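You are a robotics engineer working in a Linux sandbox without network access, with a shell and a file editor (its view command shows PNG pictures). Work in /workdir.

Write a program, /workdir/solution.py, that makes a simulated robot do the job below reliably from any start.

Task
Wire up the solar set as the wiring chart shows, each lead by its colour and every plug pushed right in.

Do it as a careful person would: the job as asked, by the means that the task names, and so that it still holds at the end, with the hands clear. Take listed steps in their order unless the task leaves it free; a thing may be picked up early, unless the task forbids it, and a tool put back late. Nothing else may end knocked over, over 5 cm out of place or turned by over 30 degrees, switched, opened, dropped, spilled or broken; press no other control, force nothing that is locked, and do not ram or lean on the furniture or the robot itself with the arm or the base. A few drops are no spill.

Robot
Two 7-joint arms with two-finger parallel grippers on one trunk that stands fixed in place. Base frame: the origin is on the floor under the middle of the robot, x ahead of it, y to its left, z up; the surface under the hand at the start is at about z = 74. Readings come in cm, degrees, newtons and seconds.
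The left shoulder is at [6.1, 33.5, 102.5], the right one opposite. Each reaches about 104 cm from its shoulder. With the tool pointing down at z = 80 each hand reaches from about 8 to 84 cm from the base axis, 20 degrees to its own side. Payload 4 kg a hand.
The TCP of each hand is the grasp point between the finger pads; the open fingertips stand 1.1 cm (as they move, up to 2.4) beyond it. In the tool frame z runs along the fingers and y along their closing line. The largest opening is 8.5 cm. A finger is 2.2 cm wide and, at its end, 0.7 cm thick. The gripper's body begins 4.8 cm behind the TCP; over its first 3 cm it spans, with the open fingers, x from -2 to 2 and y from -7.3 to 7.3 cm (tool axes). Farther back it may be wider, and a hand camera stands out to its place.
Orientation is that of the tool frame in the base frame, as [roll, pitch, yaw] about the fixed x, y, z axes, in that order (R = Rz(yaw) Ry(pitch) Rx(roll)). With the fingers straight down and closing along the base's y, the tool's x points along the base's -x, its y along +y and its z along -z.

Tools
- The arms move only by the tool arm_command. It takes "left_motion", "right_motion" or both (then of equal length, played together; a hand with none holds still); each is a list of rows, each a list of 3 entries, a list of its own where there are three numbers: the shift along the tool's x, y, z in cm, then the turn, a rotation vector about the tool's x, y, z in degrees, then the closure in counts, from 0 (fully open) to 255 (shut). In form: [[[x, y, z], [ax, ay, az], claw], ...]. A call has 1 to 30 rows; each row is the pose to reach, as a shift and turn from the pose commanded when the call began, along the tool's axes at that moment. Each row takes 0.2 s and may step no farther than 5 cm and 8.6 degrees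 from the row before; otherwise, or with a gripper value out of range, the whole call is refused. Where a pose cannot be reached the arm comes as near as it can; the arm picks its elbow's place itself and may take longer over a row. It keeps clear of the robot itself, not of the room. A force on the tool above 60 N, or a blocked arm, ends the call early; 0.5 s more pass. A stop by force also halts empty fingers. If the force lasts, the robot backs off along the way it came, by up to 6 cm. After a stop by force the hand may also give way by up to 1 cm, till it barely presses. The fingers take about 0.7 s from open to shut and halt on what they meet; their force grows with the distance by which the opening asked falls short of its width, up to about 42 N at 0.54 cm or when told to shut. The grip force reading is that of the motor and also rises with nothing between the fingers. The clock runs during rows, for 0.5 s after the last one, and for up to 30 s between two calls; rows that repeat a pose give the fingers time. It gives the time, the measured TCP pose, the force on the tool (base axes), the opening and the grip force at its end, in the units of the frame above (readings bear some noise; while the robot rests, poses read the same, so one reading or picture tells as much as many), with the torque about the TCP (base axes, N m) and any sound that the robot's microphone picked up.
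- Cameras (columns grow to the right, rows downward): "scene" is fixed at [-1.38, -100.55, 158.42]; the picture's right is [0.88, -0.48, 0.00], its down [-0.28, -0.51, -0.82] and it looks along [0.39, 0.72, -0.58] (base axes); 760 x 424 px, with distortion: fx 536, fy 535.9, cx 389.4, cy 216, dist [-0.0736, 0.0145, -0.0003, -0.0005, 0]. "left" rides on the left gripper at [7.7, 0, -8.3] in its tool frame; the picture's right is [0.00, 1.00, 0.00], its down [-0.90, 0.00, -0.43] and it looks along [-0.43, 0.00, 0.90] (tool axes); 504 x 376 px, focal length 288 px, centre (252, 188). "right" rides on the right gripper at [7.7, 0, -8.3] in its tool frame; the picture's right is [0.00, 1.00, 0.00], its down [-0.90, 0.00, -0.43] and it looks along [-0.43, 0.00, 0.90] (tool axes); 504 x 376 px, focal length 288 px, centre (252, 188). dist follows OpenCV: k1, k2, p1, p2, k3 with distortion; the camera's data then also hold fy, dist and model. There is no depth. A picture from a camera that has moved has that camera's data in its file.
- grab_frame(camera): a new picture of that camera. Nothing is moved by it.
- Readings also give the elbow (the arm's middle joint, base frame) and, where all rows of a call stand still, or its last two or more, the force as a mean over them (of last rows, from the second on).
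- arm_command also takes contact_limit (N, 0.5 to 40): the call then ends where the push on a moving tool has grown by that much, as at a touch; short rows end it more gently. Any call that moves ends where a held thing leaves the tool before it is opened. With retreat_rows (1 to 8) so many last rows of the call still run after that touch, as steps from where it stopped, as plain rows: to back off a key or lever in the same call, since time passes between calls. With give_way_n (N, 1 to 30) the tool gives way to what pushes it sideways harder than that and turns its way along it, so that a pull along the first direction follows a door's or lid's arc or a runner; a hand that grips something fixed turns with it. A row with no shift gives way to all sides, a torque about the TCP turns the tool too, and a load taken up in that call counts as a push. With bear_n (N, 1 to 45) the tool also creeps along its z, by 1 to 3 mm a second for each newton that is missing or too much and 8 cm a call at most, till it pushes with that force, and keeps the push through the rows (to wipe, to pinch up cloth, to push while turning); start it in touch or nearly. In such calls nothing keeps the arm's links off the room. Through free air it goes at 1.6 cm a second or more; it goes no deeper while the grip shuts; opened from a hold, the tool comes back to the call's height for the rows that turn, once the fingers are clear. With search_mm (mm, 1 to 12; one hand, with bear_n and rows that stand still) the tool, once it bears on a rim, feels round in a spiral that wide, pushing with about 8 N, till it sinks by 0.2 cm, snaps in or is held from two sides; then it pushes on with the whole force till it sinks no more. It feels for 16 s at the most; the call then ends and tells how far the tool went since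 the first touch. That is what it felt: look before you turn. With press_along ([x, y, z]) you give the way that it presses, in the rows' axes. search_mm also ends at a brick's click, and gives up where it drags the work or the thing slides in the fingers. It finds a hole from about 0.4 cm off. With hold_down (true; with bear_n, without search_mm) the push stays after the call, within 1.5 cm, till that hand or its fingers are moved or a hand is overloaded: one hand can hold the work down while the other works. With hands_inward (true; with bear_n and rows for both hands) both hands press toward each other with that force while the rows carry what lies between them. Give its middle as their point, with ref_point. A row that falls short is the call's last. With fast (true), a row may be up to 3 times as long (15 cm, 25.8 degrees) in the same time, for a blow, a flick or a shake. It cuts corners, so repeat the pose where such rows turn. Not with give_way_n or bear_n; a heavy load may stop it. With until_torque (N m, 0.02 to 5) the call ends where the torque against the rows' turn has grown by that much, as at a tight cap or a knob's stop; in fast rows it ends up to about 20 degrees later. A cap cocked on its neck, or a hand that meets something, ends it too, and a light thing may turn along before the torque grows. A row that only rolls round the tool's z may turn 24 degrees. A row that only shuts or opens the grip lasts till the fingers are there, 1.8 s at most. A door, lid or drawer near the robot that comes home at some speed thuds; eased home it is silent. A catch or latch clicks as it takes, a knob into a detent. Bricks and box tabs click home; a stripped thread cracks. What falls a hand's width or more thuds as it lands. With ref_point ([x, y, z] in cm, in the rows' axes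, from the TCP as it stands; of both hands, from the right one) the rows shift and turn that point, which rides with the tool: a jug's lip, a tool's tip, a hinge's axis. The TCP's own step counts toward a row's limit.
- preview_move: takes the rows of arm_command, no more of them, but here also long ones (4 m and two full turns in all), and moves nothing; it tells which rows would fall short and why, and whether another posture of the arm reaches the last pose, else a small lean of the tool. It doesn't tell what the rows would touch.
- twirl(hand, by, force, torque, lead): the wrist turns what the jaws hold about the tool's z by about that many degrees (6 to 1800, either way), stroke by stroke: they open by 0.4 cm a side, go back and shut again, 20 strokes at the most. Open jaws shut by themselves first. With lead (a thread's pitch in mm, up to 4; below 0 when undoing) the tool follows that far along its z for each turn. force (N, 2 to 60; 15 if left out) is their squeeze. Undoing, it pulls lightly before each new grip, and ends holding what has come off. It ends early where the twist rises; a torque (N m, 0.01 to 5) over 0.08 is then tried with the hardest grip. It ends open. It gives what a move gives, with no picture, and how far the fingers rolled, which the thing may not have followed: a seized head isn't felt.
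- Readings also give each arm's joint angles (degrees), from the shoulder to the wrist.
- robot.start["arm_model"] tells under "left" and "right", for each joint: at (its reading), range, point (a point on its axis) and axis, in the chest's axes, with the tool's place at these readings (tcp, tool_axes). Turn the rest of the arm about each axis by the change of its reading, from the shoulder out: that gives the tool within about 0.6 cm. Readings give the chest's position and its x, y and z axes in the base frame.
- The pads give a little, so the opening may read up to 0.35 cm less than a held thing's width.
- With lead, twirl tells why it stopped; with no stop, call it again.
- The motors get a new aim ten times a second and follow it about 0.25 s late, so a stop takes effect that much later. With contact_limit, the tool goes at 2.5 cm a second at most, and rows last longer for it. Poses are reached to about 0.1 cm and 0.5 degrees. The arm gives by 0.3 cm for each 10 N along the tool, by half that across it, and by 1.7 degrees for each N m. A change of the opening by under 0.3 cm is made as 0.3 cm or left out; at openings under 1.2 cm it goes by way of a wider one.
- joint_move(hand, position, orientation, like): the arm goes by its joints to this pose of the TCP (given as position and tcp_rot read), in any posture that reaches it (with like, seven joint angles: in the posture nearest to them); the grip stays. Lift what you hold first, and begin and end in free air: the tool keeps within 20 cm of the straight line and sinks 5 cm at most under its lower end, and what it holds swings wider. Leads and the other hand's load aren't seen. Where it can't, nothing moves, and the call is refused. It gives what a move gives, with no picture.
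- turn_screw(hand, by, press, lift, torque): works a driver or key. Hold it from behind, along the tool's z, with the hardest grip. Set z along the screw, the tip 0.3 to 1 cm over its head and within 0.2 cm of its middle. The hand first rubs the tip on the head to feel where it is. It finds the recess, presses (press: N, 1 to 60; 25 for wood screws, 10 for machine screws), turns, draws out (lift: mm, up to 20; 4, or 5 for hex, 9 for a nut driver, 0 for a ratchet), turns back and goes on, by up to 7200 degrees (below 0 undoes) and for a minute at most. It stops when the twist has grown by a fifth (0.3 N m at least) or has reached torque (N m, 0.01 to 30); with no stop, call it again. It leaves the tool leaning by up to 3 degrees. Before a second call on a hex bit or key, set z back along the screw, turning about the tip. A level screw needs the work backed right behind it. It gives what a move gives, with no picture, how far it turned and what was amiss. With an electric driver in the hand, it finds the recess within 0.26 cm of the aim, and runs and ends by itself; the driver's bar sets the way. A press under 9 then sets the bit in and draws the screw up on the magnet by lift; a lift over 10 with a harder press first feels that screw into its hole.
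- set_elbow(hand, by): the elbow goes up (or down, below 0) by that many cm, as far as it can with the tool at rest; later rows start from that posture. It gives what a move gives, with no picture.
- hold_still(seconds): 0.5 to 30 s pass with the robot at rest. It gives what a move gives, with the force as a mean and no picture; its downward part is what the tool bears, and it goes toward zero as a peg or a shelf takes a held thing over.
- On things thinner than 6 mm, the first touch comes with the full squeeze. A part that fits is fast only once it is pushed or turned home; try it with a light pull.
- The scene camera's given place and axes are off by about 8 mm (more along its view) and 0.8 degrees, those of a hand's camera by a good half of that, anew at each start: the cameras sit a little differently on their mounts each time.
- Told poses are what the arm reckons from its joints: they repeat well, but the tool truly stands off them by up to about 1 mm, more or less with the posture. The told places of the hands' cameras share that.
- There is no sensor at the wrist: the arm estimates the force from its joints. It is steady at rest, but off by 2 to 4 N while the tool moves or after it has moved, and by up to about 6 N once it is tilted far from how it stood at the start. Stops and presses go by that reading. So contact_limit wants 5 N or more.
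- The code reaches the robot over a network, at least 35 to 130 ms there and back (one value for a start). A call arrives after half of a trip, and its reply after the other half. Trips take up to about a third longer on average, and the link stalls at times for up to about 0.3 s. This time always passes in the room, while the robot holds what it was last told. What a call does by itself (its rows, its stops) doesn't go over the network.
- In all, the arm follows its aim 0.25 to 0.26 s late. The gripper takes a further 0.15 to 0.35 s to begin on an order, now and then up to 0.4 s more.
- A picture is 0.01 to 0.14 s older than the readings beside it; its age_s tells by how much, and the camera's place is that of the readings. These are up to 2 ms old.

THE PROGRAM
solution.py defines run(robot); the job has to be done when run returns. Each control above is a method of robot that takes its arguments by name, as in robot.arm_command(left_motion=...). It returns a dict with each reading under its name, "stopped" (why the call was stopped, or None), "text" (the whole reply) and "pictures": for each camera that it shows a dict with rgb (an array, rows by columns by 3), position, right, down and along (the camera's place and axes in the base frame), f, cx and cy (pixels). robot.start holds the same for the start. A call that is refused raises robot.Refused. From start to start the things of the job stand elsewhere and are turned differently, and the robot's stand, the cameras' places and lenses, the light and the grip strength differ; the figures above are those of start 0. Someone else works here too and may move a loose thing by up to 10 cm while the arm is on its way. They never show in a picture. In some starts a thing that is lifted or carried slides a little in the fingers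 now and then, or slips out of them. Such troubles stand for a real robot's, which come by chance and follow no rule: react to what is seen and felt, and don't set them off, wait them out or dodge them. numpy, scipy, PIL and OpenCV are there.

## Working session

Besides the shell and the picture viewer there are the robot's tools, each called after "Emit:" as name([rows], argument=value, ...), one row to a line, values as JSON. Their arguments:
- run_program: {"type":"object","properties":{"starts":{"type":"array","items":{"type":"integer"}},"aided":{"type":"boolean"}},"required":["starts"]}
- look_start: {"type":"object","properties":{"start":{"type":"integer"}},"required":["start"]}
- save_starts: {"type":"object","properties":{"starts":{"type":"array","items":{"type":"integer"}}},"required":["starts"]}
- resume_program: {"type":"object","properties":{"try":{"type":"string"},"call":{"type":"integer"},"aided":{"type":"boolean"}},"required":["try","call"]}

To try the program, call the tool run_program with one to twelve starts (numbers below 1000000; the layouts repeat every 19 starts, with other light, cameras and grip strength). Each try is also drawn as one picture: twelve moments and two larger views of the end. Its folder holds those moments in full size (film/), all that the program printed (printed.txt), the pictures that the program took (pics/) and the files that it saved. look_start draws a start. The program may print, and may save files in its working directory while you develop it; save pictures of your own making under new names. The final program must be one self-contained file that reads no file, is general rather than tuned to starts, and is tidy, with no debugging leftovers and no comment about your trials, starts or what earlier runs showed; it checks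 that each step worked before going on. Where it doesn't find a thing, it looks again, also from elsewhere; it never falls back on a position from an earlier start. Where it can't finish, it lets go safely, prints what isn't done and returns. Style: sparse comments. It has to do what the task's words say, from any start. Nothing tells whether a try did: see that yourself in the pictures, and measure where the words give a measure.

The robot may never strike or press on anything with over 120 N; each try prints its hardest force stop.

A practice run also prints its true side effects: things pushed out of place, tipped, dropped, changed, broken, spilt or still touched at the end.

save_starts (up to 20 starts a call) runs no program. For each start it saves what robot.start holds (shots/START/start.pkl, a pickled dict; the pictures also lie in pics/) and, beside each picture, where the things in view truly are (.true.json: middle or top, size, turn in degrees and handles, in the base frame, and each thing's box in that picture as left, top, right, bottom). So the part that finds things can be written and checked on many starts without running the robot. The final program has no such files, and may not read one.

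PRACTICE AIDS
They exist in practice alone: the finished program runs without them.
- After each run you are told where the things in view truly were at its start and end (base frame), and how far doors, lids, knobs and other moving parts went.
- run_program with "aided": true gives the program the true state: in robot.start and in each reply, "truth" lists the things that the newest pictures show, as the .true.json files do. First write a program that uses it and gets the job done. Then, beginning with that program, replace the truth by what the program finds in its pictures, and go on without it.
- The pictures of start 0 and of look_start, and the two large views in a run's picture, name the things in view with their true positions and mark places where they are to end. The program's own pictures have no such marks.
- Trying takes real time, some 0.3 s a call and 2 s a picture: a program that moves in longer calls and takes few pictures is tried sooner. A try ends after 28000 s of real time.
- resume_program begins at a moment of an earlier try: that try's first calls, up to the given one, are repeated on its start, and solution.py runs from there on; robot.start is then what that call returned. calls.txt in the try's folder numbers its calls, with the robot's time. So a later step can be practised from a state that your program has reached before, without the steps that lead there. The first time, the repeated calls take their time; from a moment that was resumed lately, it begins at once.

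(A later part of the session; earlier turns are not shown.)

View /workdir/runs/039_start342/film.png

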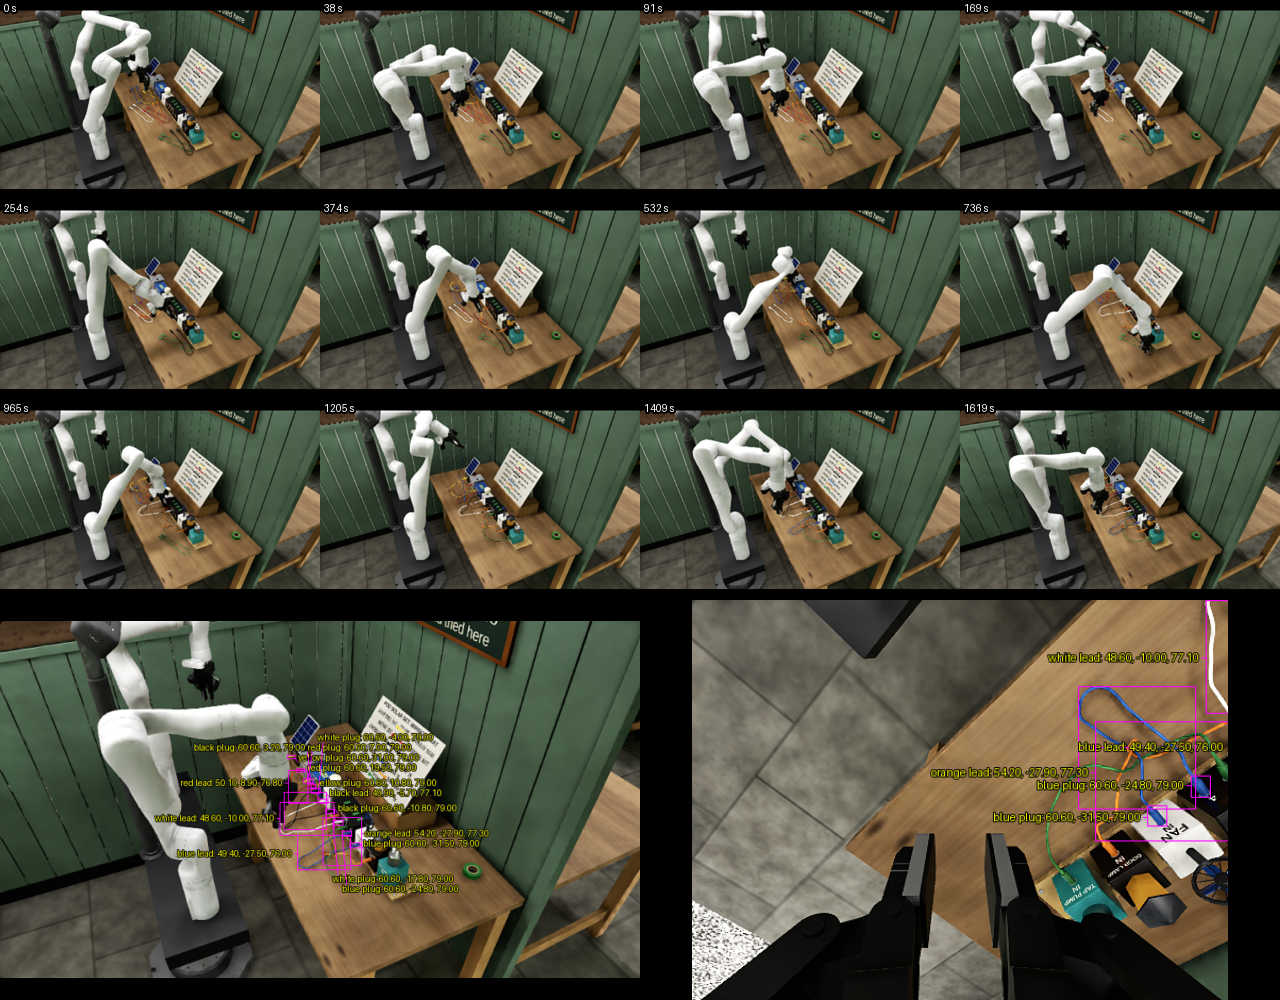

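```bash
cd /workdir && python3 -c "
import cv2
for k in range(342,354): print(k, cv2.imread(f'runs/039_start{k}/film.png').shape)"; sed -n 1,420p solution.py
```

```text
342 (1000, 1280, 3)
343 (1000, 1280, 3)
344 (1000, 1280, 3)
345 (1000, 1280, 3)
346 (1000, 1280, 3)
347 (1000, 1280, 3)
348 (1000, 1280, 3)
349 (1000, 1280, 3)
350 (1000, 1280, 3)
351 (1000, 1280, 3)
352 (1000, 1280, 3)
353 (1000, 1280, 3)
"""Wires up the solar set as its chart shows.

Lengths are in cm, angles in degrees. The work is planned in the board's frame: its origin is on
the table under the leftmost socket, x points into the boxes, y to the left and z up.
A place is (x, y, z, yaw, pitch, roll); the hand's place is that of its shut fingertips, with x
pointing away from its camera and z up the fingers.
"""
import collections
import functools
import itertools

import cv2
import numpy as np
from scipy import ndimage, optimize, spatial
from scipy.sparse import csgraph
from scipy.spatial.transform import Rotation

# The leads that lie nearest to the boxes come first, before wired ones hang over them.
CHART = {
    'yellow': ('solar panel out', 'controller solar'),
    'orange': ('fuse hub 1', 'door lamp in'),
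    'red': ('battery out', 'controller batt'),
    'white': ('fuse hub 2', 'bed lamp in'),
    'black': ('controller load', 'fuse hub in'),
    'green': ('fuse hub 3', 'tap pump in'),
    'blue': ('fuse hub 4', 'fan in'),
}
SOCKETS = {name: np.array([0.0, -along, 5.0]) for name, along in {
    'solar panel out': 0.0, 'battery out': 11.5, 'controller solar': 20.2, 'controller batt': 24.0,
    'controller load': 27.8, 'bed lamp in': 35.0, 'fuse hub in': 41.8, 'fuse hub 1': 45.3,
    'fuse hub 2': 48.8, 'fuse hub 3': 52.3, 'fuse hub 4': 55.8, 'fan in': 62.5,
    'door lamp in': 70.5, 'tap pump in': 78.5}.items()}
ROW = np.array(list(SOCKETS.values()))
TABLE_HEIGHT = 74.0
TABLE = (-29.5, -1.0, -100.0, 26.0)     # its free part: x from, x to, y from, y to

# The parts of a plug, as (x, radius) at both ends, from the middle of its body.
BODY = ((-1.3, 0.6), (1.3, 0.6))
TAIL = ((-2.35, 0.28), (-1.3, 0.4))
PIN = ((1.3, 0.28), (2.25, 0.28))

# Chroma (red less green, blue less green) of the leads, in units of the table's own colour.
CHROMA = {'yellow': (-0.34, -0.8), 'red': (0.7, 0.22), 'blue': (-0.55, 1.3), 'orange': (0.33, -0.42),
          'green': (-0.66, -0.16), 'white': (-0.32, 0.57)}

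TCP = np.array([[-1, 0, 0, 0], [0, 1, 0, 0], [0, 0, -1, 2.38], [0, 0, 0, 1]])
STIFFNESS = np.array([1100, 1100, 1100, 1100, 275, 275, 275])      # of the joints, in N m per radian
UPPER_ARM, FOREARM, HAND = 42.1, 31.4, 33.3
GAP, SHUT = 2.1, 0.0
SNAG = 14.0     # N
ROUNDS, ATTEMPTS = 3, 10


class Trouble(Exception):
    pass


def frame(place):
    """The pose of a place, or of each of several; angles left out are 0."""
    place = np.asarray(place, float)
    place = np.concatenate([place, np.zeros(place.shape[:-1] + (6 - place.shape[-1],))], axis=-1)
    pose = np.tile(np.eye(4), place.shape[:-1] + (1, 1))
    pose[..., :3, :3] = Rotation.from_euler('ZXY', place[..., [3, 5, 4]] * [1, 1, -1], degrees=True).as_matrix()
    pose[..., :3, 3] = place[..., :3]
    return pose


def place_of(pose, near_yaw=0.0):
    yaw, roll, dip = Rotation.from_matrix(pose[:3, :3]).as_euler('ZXY', degrees=True)
    return np.r_[pose[:3, 3], near_yaw + wrap(yaw - near_yaw), -dip, roll]


def first(option):
    return option[0]


def wrap(angle):
    return (angle + 180) % 360 - 180


def apply(pose, points):
    return np.asarray(points, float) @ pose[:3, :3].T + pose[:3, 3]


def shifted(place, x=0.0, y=0.0, z=0.0, yaw=0.0):
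    return np.asarray(place, float) + [x, y, z, yaw, 0, 0]


def heading(yaw):
    return np.array([np.cos(np.radians(yaw)), np.sin(np.radians(yaw))])


def bearing(vector):
    return np.degrees(np.arctan2(vector[1], vector[0]))


def excess(value, limit):
    return np.maximum(value - limit, 0)


def ramp(value, zero, one):
    return np.clip((value - zero) / (one - zero), 0, 1)


def on_table(points, margin=0.0):
    x, y = points[..., 0], points[..., 1]
    return (x > TABLE[0] + margin) & (x < TABLE[1] - margin) & (y > TABLE[2] + margin) & (y < TABLE[3] - margin)


# ---------------------------------------------------------------- pictures

class View:
    """A picture from a hand's camera; its arm knows where the camera truly sits."""

    def __init__(self, arm, picture):
        self.arm, self.rgb, self.told_f = arm, picture['rgb'], picture['f']
        self.centre = np.array([picture['cx'], picture['cy']]) - 0.5
        self.told = np.eye(4)
        axes = np.array([picture['right'], picture['down'], picture['along']]).T
        self.told[:3, :3] = Rotation.from_matrix(axes).as_matrix()
        self.told[:3, 3] = picture['position']
        self.opening, self.joints = arm.opening, arm.joints
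        self.painted = None
        self.update()

    def update(self):
        to_board = np.linalg.inv(self.arm.board_at(self.joints))
        self.pose = to_board @ self.told @ frame(self.arm.camera_error[:6])
        self.inverse = np.linalg.inv(self.pose)
        self.hand = to_board @ self.told @ np.linalg.inv(self.arm.mount)
        self.f = self.told_f * (1 + self.arm.camera_error[6] / 100)

    def project(self, points):
        q = apply(self.inverse, points)
        return q[..., :2] / np.maximum(q[..., 2:], 0.5) * self.f + self.centre

    def on_level(self, pixels, z):
        rays = np.insert((pixels - self.centre) / self.f, 2, 1, axis=-1) @ self.pose[:3, :3].T
        return self.pose[:3, 3] + rays * (z - self.pose[2, 3]) / np.minimum(rays[..., 2:], -1e-3)

    def sample(self, image, points):
        uv = self.project(points).astype(np.float32)
        return cv2.remap(image, uv[..., 0], uv[..., 1], cv2.INTER_LINEAR)

    def scale(self, point):
        return self.f / apply(self.inverse, point)[2]

    def unhidden(self):
        """1 where the fingers don't hide the picture."""
        mask = np.ones(self.rgb.shape[:2], np.uint8)
        w = self.opening / 2
        pad = [(1.2, w - 0.03, -0.1), (1.2, w + 0.8, -0.1), (1.2, w + 1.4, 0.5),
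               (1.3, w + 1.7, 3.9), (1.2, w - 0.03, 3.9)]
        link = [(1.6, w - 0.03, 3.4), (1.6, w + 3.7, 3.8), (2.1, 7.3, 9.0), (2.1, 0.4, 9.0)]
        for part, side in itertools.product((pad, link), (1, -1)):
            corners = [(x * face, y * side, z) for x, y, z in part for face in (1, -1)]
            outline = cv2.convexHull((self.project(apply(self.hand, corners)) * 8).astype(np.int32))
            cv2.fillConvexPoly(mask, outline, 0, shift=3)
        return mask.astype(np.float32)

    def paint(self):
        """How much of each pixel each lead covers, from 0 to about 1."""
        if self.painted is None:
            self.free = self.unhidden()
            pixels = np.stack(np.mgrid[:self.rgb.shape[0], :self.rgb.shape[1]][::-1], axis=-1)
            self.table = on_table(self.on_level(pixels, 0.3)) & (self.free > 0)
            rgb = cv2.GaussianBlur(self.rgb, (0, 0), 0.6).astype(float)
            if self.table.sum() > 15000:
                self.arm.wood = np.median(rgb[self.table], axis=0)
            ratio = (rgb + 10.0) / (self.arm.wood + 10.0)
            light = np.where(self.table, np.minimum(ratio.mean(axis=2), 2.5), 1)
            light = cv2.medianBlur((100 * light).astype(np.uint8), min(int(4.5 * self.f / self.pose[2, 3]), 120) | 1)
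            red, green, blue = np.moveaxis(ratio, -1, 0) / np.maximum(light / 100, 0.5)
            paint = {}
            for colour, (a, b) in CHROMA.items():
                amount = ((red - green) * a + (blue - green) * b) / (a * a + b * b)
                aside = np.abs((red - green) * b - (blue - green) * a) / (a * a + b * b)
                paint[colour] = np.maximum(amount, 0) * ramp(aside / np.maximum(amount, 0.3), 0.75, 0.4)
            paint['blue'] *= ramp(blue / red, 1.2, 1.6) * ramp(red, 1.2, 0.95)
            paint['white'] = np.minimum(paint['white'], (red - 0.7) / 0.55) * ramp(blue / red, 2.6, 2.1)
            paint['white'] *= ramp(red, 0.85, 1.1)
            paint['green'] *= ramp(red, 1.25, 1.05)
            gloss = {'orange': ramp(red, 1.1, 1.65) * ramp(red - np.maximum(green, blue), 0, 0.12),
                     'yellow': ramp(red, 1.1, 1.6) * ramp(green - np.maximum(red, blue), 0, 0.15)}
            gloss['orange'] *= ramp(green, 0.95, 1.1)
            for colour in gloss:
                paint[colour] = np.maximum(paint[colour] * ramp(red, 0.7, 1.1), gloss[colour])
            # Where the picture is overexposed, clipped channels shift the hue of these two.
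            r, g, b = np.moveaxis(rgb, -1, 0)
            orange = ramp(r, 232, 248) * ramp(r - g, 27, 42) * ramp(g - b, 142, 122) * ramp(blue / green, 0.92, 0.75)
            yellow = ramp(g, 230, 245) * ramp(g - b, 50, 75) * ramp(green, 1.1, 1.25)
            paint['orange'] = np.maximum(paint['orange'], orange)
            paint['yellow'] = np.maximum(paint['yellow'] * (1 - orange), yellow)
            coloured = ndimage.maximum_filter(np.max([paint[c] for c in ('blue', 'green', 'red')], axis=0), 7)
            paint['black'] = ramp(1.5 * blue - 2.5 * red, -0.7, -0.2) * ramp(red, 0.85, 0.65) * ramp(coloured, 0.45, 0.3)
            grey = np.max([red, green, blue], axis=0).astype(np.float32)
            kernel = np.ones((int(1.1 * self.f / self.pose[2, 3]) | 1,) * 2)
            lines = ramp(cv2.morphologyEx(grey, cv2.MORPH_BLACKHAT, kernel), 0.1, 0.35) * ramp(grey, 0.95, 0.8)
            coloured = ndimage.maximum_filter(np.max([paint[c] for c in CHROMA], axis=0), len(kernel))
            self.dark_lines = (lines * ramp(coloured, 0.5, 0.3)).astype(np.float32)
            self.painted = {colour: (np.clip(amount, 0, 1.5) * self.free).astype(np.float32)
                            for colour, amount in paint.items()}
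        return self.painted

    def others(self, colour):
        paint = self.paint()
        strongest = np.max([paint[c] for c in CHART if c != colour], axis=0)
        return ((strongest > 0.5) & (strongest > paint[colour])).astype(np.float32)


# ---------------------------------------------------------------- the board

def dark_spots(view):
    """Places at the sockets' height where a dark spot has a light ring round it."""
    grey = cv2.GaussianBlur(view.rgb.min(axis=2).astype(np.float32), (0, 0), 0.7)
    v, u = np.nonzero((grey == ndimage.minimum_filter(grey, 3))
                      & (ndimage.maximum_filter(grey, 9) > grey + 30))
    points = view.on_level(np.c_[u, v], ROW[0, 2])
    depth = apply(view.inverse, points)[:, 2]
    radii = np.linspace(0.2, 0.65, 6)[:, None, None] * view.f / depth
    angles = np.radians(np.arange(0, 360, 30))[:, None]
    ring = ndimage.map_coordinates(grey, [v + radii * np.sin(angles), u + radii * np.cos(angles)], order=1)
    rise = ring.max(axis=0) - grey[v, u]
    return points[(depth < 75) & (rise.min(axis=0) > np.maximum(22, 0.4 * rise.max(axis=0))), :2]


def match_row(spots):
    """Where the row of sockets fits the spots best, and about how many of them agree."""
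    best = 0.0, None
    if len(spots):
        tree = spatial.cKDTree(spots)
        for yaw in range(-90, 91):
            row = apply(frame([0, 0, 0, yaw]), ROW)[:, :2]
            origins = (spots[:, None] - row[1::2]).reshape(-1, 2)
            misses = tree.query(origins[:, None] + row, distance_upper_bound=3)[0]
            votes = np.exp(-(misses / 1.2) ** 2).sum(axis=1)
            if votes.max() > best[0]:
                best = votes.max(), np.r_[origins[votes.argmax()], 0, yaw]
    return best


def find_ring(view, socket, reach):
    """The middle of an empty socket on the boxes' front plane, or None."""
    cell, radius = 0.04, 14
    uv = view.project(socket)
    if (uv < 12).any() or (uv > 2 * view.centre - 12).any() or not 6 < view.scale(socket) < 40:
        return None
    span = np.arange(-round(reach / cell) - radius, round(reach / cell) + radius + 1) * cell
    z, y = np.meshgrid(span, span, indexing='ij')
    patch = view.sample(view.rgb, socket + np.stack([0 * y, y, z], axis=-1)).mean(axis=2, dtype=np.float32)
    r = np.hypot(*np.mgrid[-radius:radius + 1, -radius:radius + 1])
    ring = cv2.GaussianBlur(np.clip(r - 0.3 / cell + 0.5, 0, 1).astype(np.float32), (0, 0), 1.5)
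    fit = cv2.matchTemplate(patch, ring, cv2.TM_CCOEFF_NORMED, mask=(r < radius - 0.5).astype(np.float32))
    fit = np.nan_to_num(fit, posinf=0, neginf=0)
    i, j = np.unravel_index(fit.argmax(), fit.shape)
    if fit[i, j] < 0.88 or not 0 < min(i, j) <= max(i, j) < len(fit) - 1:
        return None
    if np.ptp(patch[i:i + 2 * radius + 1, j:j + 2 * radius + 1][r < radius - 2]) < 25:
        return None
    dz, dy = ((a - c) / (2 * (a - 2 * b + c)) for a, b, c in (fit[i - 1:i + 2, j], fit[i, j - 1:j + 2]))
    return socket + [0, span[j + radius] + dy * cell, span[i + radius] + dz * cell]


def adjust(arm, views, reach):
    """Fits the board's place and the errors of camera and joints to the sockets seen; gives the misses in px."""
    seen = []
    for view in views:
        rings = [(socket, find_ring(view, socket, reach)) for socket in ROW]
        rings = np.array([pair for pair in rings if pair[1] is not None])
        if len(rings) >= 2:
            seen.append((view, rings[:, 0], view.project(rings[:, 1])))

    def misses(state):
        arm.site, arm.camera_error, arm.joint_error = frame(state[:4]), state[4:11], state[11:]
        for view in views:
            view.update()
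        return [(view.project(sockets) - pixels).ravel() for view, sockets, pixels in seen]

    def weighed(state):
        pixels = np.concatenate([[], *misses(state)])
        return np.r_[np.arcsinh(pixels / reach) * reach / 0.15, (state[2] - TABLE_HEIGHT) / 0.15,
                     state[4:11] / [0.5, 0.5, 1.0, 0.6, 0.6, 0.6, 0.2], state[11:] / 0.08]

    start = np.r_[place_of(arm.site)[:4], arm.camera_error, arm.joint_error]
    return [np.abs(pixels) for pixels in misses(optimize.least_squares(weighed, start).x)]


# ---------------------------------------------------------------- plugs

def outline_distance(view, pose, part, pixels):
    """Distance in px of pixels from the outline of a part of a plug, below 0 inside it."""
    turn = np.radians(np.arange(0, 360, 15))
    rims = [np.c_[np.full(24, x), r * np.cos(turn), r * np.sin(turn)] for x, r in part]
    points = view.project(apply(pose, np.concatenate(rims)))
    axis = points[24:].mean(axis=0) - points[:24].mean(axis=0)
    flanks = np.radians([84, 87, 93, 96, 264, 267, 273, 276])
    angles = np.arctan2(axis[1], axis[0]) + np.r_[turn, flanks]
    normals = np.array([np.cos(angles), np.sin(angles)])
    return (pixels @ normals - (points @ normals).max(axis=0)).max(axis=1)


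class Patch:
    """The pixels round a plug in one view, to compare its outline with."""

    def __init__(self, view, colour, pose, margin):
        self.view = view
        scale = view.scale(pose[:3, 3])
        middle, size = view.project(pose[:3, 3]), (3.0 + margin) * scale
        low = np.maximum(middle - size, 0).astype(int)
        high = np.minimum(middle + size, 2 * view.centre).astype(int)
        pixels = np.mgrid[low[0]:max(low[0], high[0]), low[1]:max(low[1], high[1])].reshape(2, -1).T
        body, tail, pin = (outline_distance(view, pose, part, pixels) for part in (BODY, TAIL, PIN))
        cord = outline_distance(view, pose, ((-3.8, 0.9), (-2.75, 0.6)), pixels)
        at = pixels[:, 1], pixels[:, 0]
        paint = view.paint()[colour][at]
        keep = (np.minimum(body, tail) < margin * scale) & (cord > 0) & (view.free[at] > 0)
        keep &= view.others(colour)[at] == 0
        if colour in ('white', 'black'):
            keep &= (pin > 0.1 * scale) | (body < 0)
        core = keep & (body < -0.15 * scale)
        self.seen = core.sum() / max(1, (body < -0.15 * scale).sum())
        full = np.clip(np.percentile(paint[core], 40), 0.6, 2.0) if core.sum() > 5 else 1.0
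        self.pixels, self.paint = pixels[keep].astype(float), np.minimum(paint[keep] / full, 1)

    def drawn(self, pose, grow=0.0):
        distance = np.minimum(*(outline_distance(self.view, pose, part, self.pixels) for part in (BODY, TAIL)))
        return 0.5 - 0.5 * np.tanh((distance - grow) / 1.6)

    def overlap(self, pose):
        drawn = self.drawn(pose)
        return np.minimum(drawn, self.paint).sum() / max(1.0, np.maximum(drawn, self.paint).sum())


def fit_plug(views, colour, pose, sigma, margins=(0.7, 0.35)):
    """Fits a plug's outline to the views. Sigma: how far each of x, y, z, yaw, pitch may differ."""
    sigma = np.array(sigma, float)
    free, change = sigma > 0, np.zeros(5)

    def moved(values):
        change[free] = values[:free.sum()]
        return pose @ frame(change)

    def misses(values, patches):
        now = moved(values)
        return np.concatenate([p.drawn(now, grow) - p.paint for p, grow in zip(patches, values[free.sum():])]
                              + [values[:free.sum()] / sigma[free], values[free.sum():] / 0.7])

    values = np.zeros(free.sum() + len(views))
    steps = np.r_[np.array([0.1, 0.1, 0.1, 3, 3])[free], np.ones(len(views))]
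    for margin in margins:
        patches = [Patch(view, colour, moved(values), margin) for view in views]
        values = optimize.least_squares(lambda v: misses((v - 100) * steps, patches), values / steps + 100,
                                        diff_step=5e-4, max_nfev=15, ftol=1e-3).x
        values = (values - 100) * steps
    return moved(values), min(p.overlap(moved(values)) * (p.seen > 0.3) for p in patches)


def locate_plug(views, colour, pose):
    """A plug's pose from several views; it rests on the table unless it is clearly seen to be propped up."""
    pose, overlap = fit_plug(views, colour, pose, [1, 1, 0.5, 20, 10])
    x, y, z, yaw, pitch, _ = place_of(pose)
    doubt = {'black': 8, 'white': 5}.get(colour, 3)
    pitch = (pitch - 1.5) * ramp(abs(pitch - 1.5), doubt, doubt + 2)
    resting = max(heading(abs(pitch)) @ (radius, abs(end)) for end, radius in BODY + PIN)
    pose = frame([x, y, max(resting, z - 0.35), yaw, pitch])
    return fit_plug(views, colour, pose, [1, 1, 0, 20, 0], (0.35,))[0], overlap


def locate_cord(views, colour, pose):
    """The middle of a piece of cord near a pose, on the table or over it, or None."""
    sides, heights = np.arange(-3, 3.05, 0.1), np.arange(0.25, 5.6, 0.25)
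    trials = np.array(list(itertools.product([0], sides, heights, range(-30, 31, 10))))
    poses = frame(place_of(pose) * [1, 1, 0, 1, 0, 0]) @ frame(trials)
    pieces = poses[:, None, :3, 3] + np.linspace(-0.9, 0.9, 7)[:, None] * poses[:, None, :3, 0]
    paints = [cv2.GaussianBlur(np.minimum(view.paint()[colour], 1), (0, 0), 1.5) for view in views]
    cover = np.min([view.sample(paint, pieces).mean(axis=1) for view, paint in zip(views, paints)], axis=0)
    best = np.argmax(cover - np.abs(trials) @ [0, 0.04, 0.02, 0.001])
    return poses[best, :3, 3] if cover[best] > 0.45 else None


CELL = 0.15


def level_grid(z):
    """Points over the table and a little beyond it."""
    return np.moveaxis(np.mgrid[TABLE[0] - 3:2:CELL, TABLE[2]:TABLE[3]:CELL, z:z + 1], 0, -1)[:, :, 0]


def find_plugs(view, colour):
    """The plugs of one colour that lie on the table in this view, best first."""
    points = level_grid(0.6)
    paint = view.sample(np.minimum(view.paint()[colour], 1), points)
    thick = cv2.GaussianBlur(paint, (0, 0), 0.45 / CELL) - 0.7 * cv2.GaussianBlur(paint, (0, 0), 1.5 / CELL)
    peaks = np.argwhere((thick > 0.3) & (thick == ndimage.maximum_filter(thick, 13)) & on_table(points, 0.8))
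    body = np.mgrid[-1.1:1.2:0.22, -0.35:0.4:0.35].reshape(2, -1).T
    flanks = np.array([(x, y) for x in np.arange(-1.2, 2.1, 0.4) for y in (-1.05, 1.05)] + [(2.7, 0), (3.1, 0)] * 3)
    tail = np.array([(x, 0) for x in np.arange(-2.9, -1.5, 0.2)])
    trials = np.array(list(itertools.product(np.arange(-0.9, 1, 0.3), (-0.15, 0, 0.15), range(0, 360, 8))))
    along = heading(trials[:, 2]).T
    across = along @ [[0, 1], [-1, 0]]
    plugs = []
    for peak in sorted(peaks, key=lambda p: -thick[tuple(p)])[:8]:
        def mean_at(shape):
            xy = ((shape[:, :1] + trials[:, 0])[..., None] * along + (shape[:, 1:] + trials[:, 1])[..., None] * across)
            return ndimage.map_coordinates(paint, np.moveaxis(peak + xy / CELL, -1, 0), order=1).mean(axis=0)

        score = mean_at(body) - 1.2 * mean_at(flanks) + 0.4 * mean_at(tail)
        k = score.argmax()
        xy = points[tuple(peak)][:2] + trials[k, 0] * along[k] + trials[k, 1] * across[k]
        if score[k] > 0.55 and all(np.linalg.norm(xy - p[:2, 3]) > 1.1 for p, _ in plugs):
            pose, overlap = fit_plug([view], colour, frame([*xy, 0.6, trials[k, 2]]), [1, 1, 0, 20, 0], (0.6,))
            ahead = view.sample(view.paint()[colour], apply(pose, np.mgrid[2:3.3:0.2, -0.8:0.9:0.1, 0:1].T[0]))
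            overlap -= 0.15 * (ahead.max(axis=0).min() > 0.3)
            if overlap > 0.58 and all(np.linalg.norm(pose[:2, 3] - p[:2, 3]) > 1.1 for p, _ in plugs):
                plugs.append((pose, overlap))
    return sorted(plugs, key=lambda plug: -plug[1])


# ---------------------------------------------------------------- the arms
```

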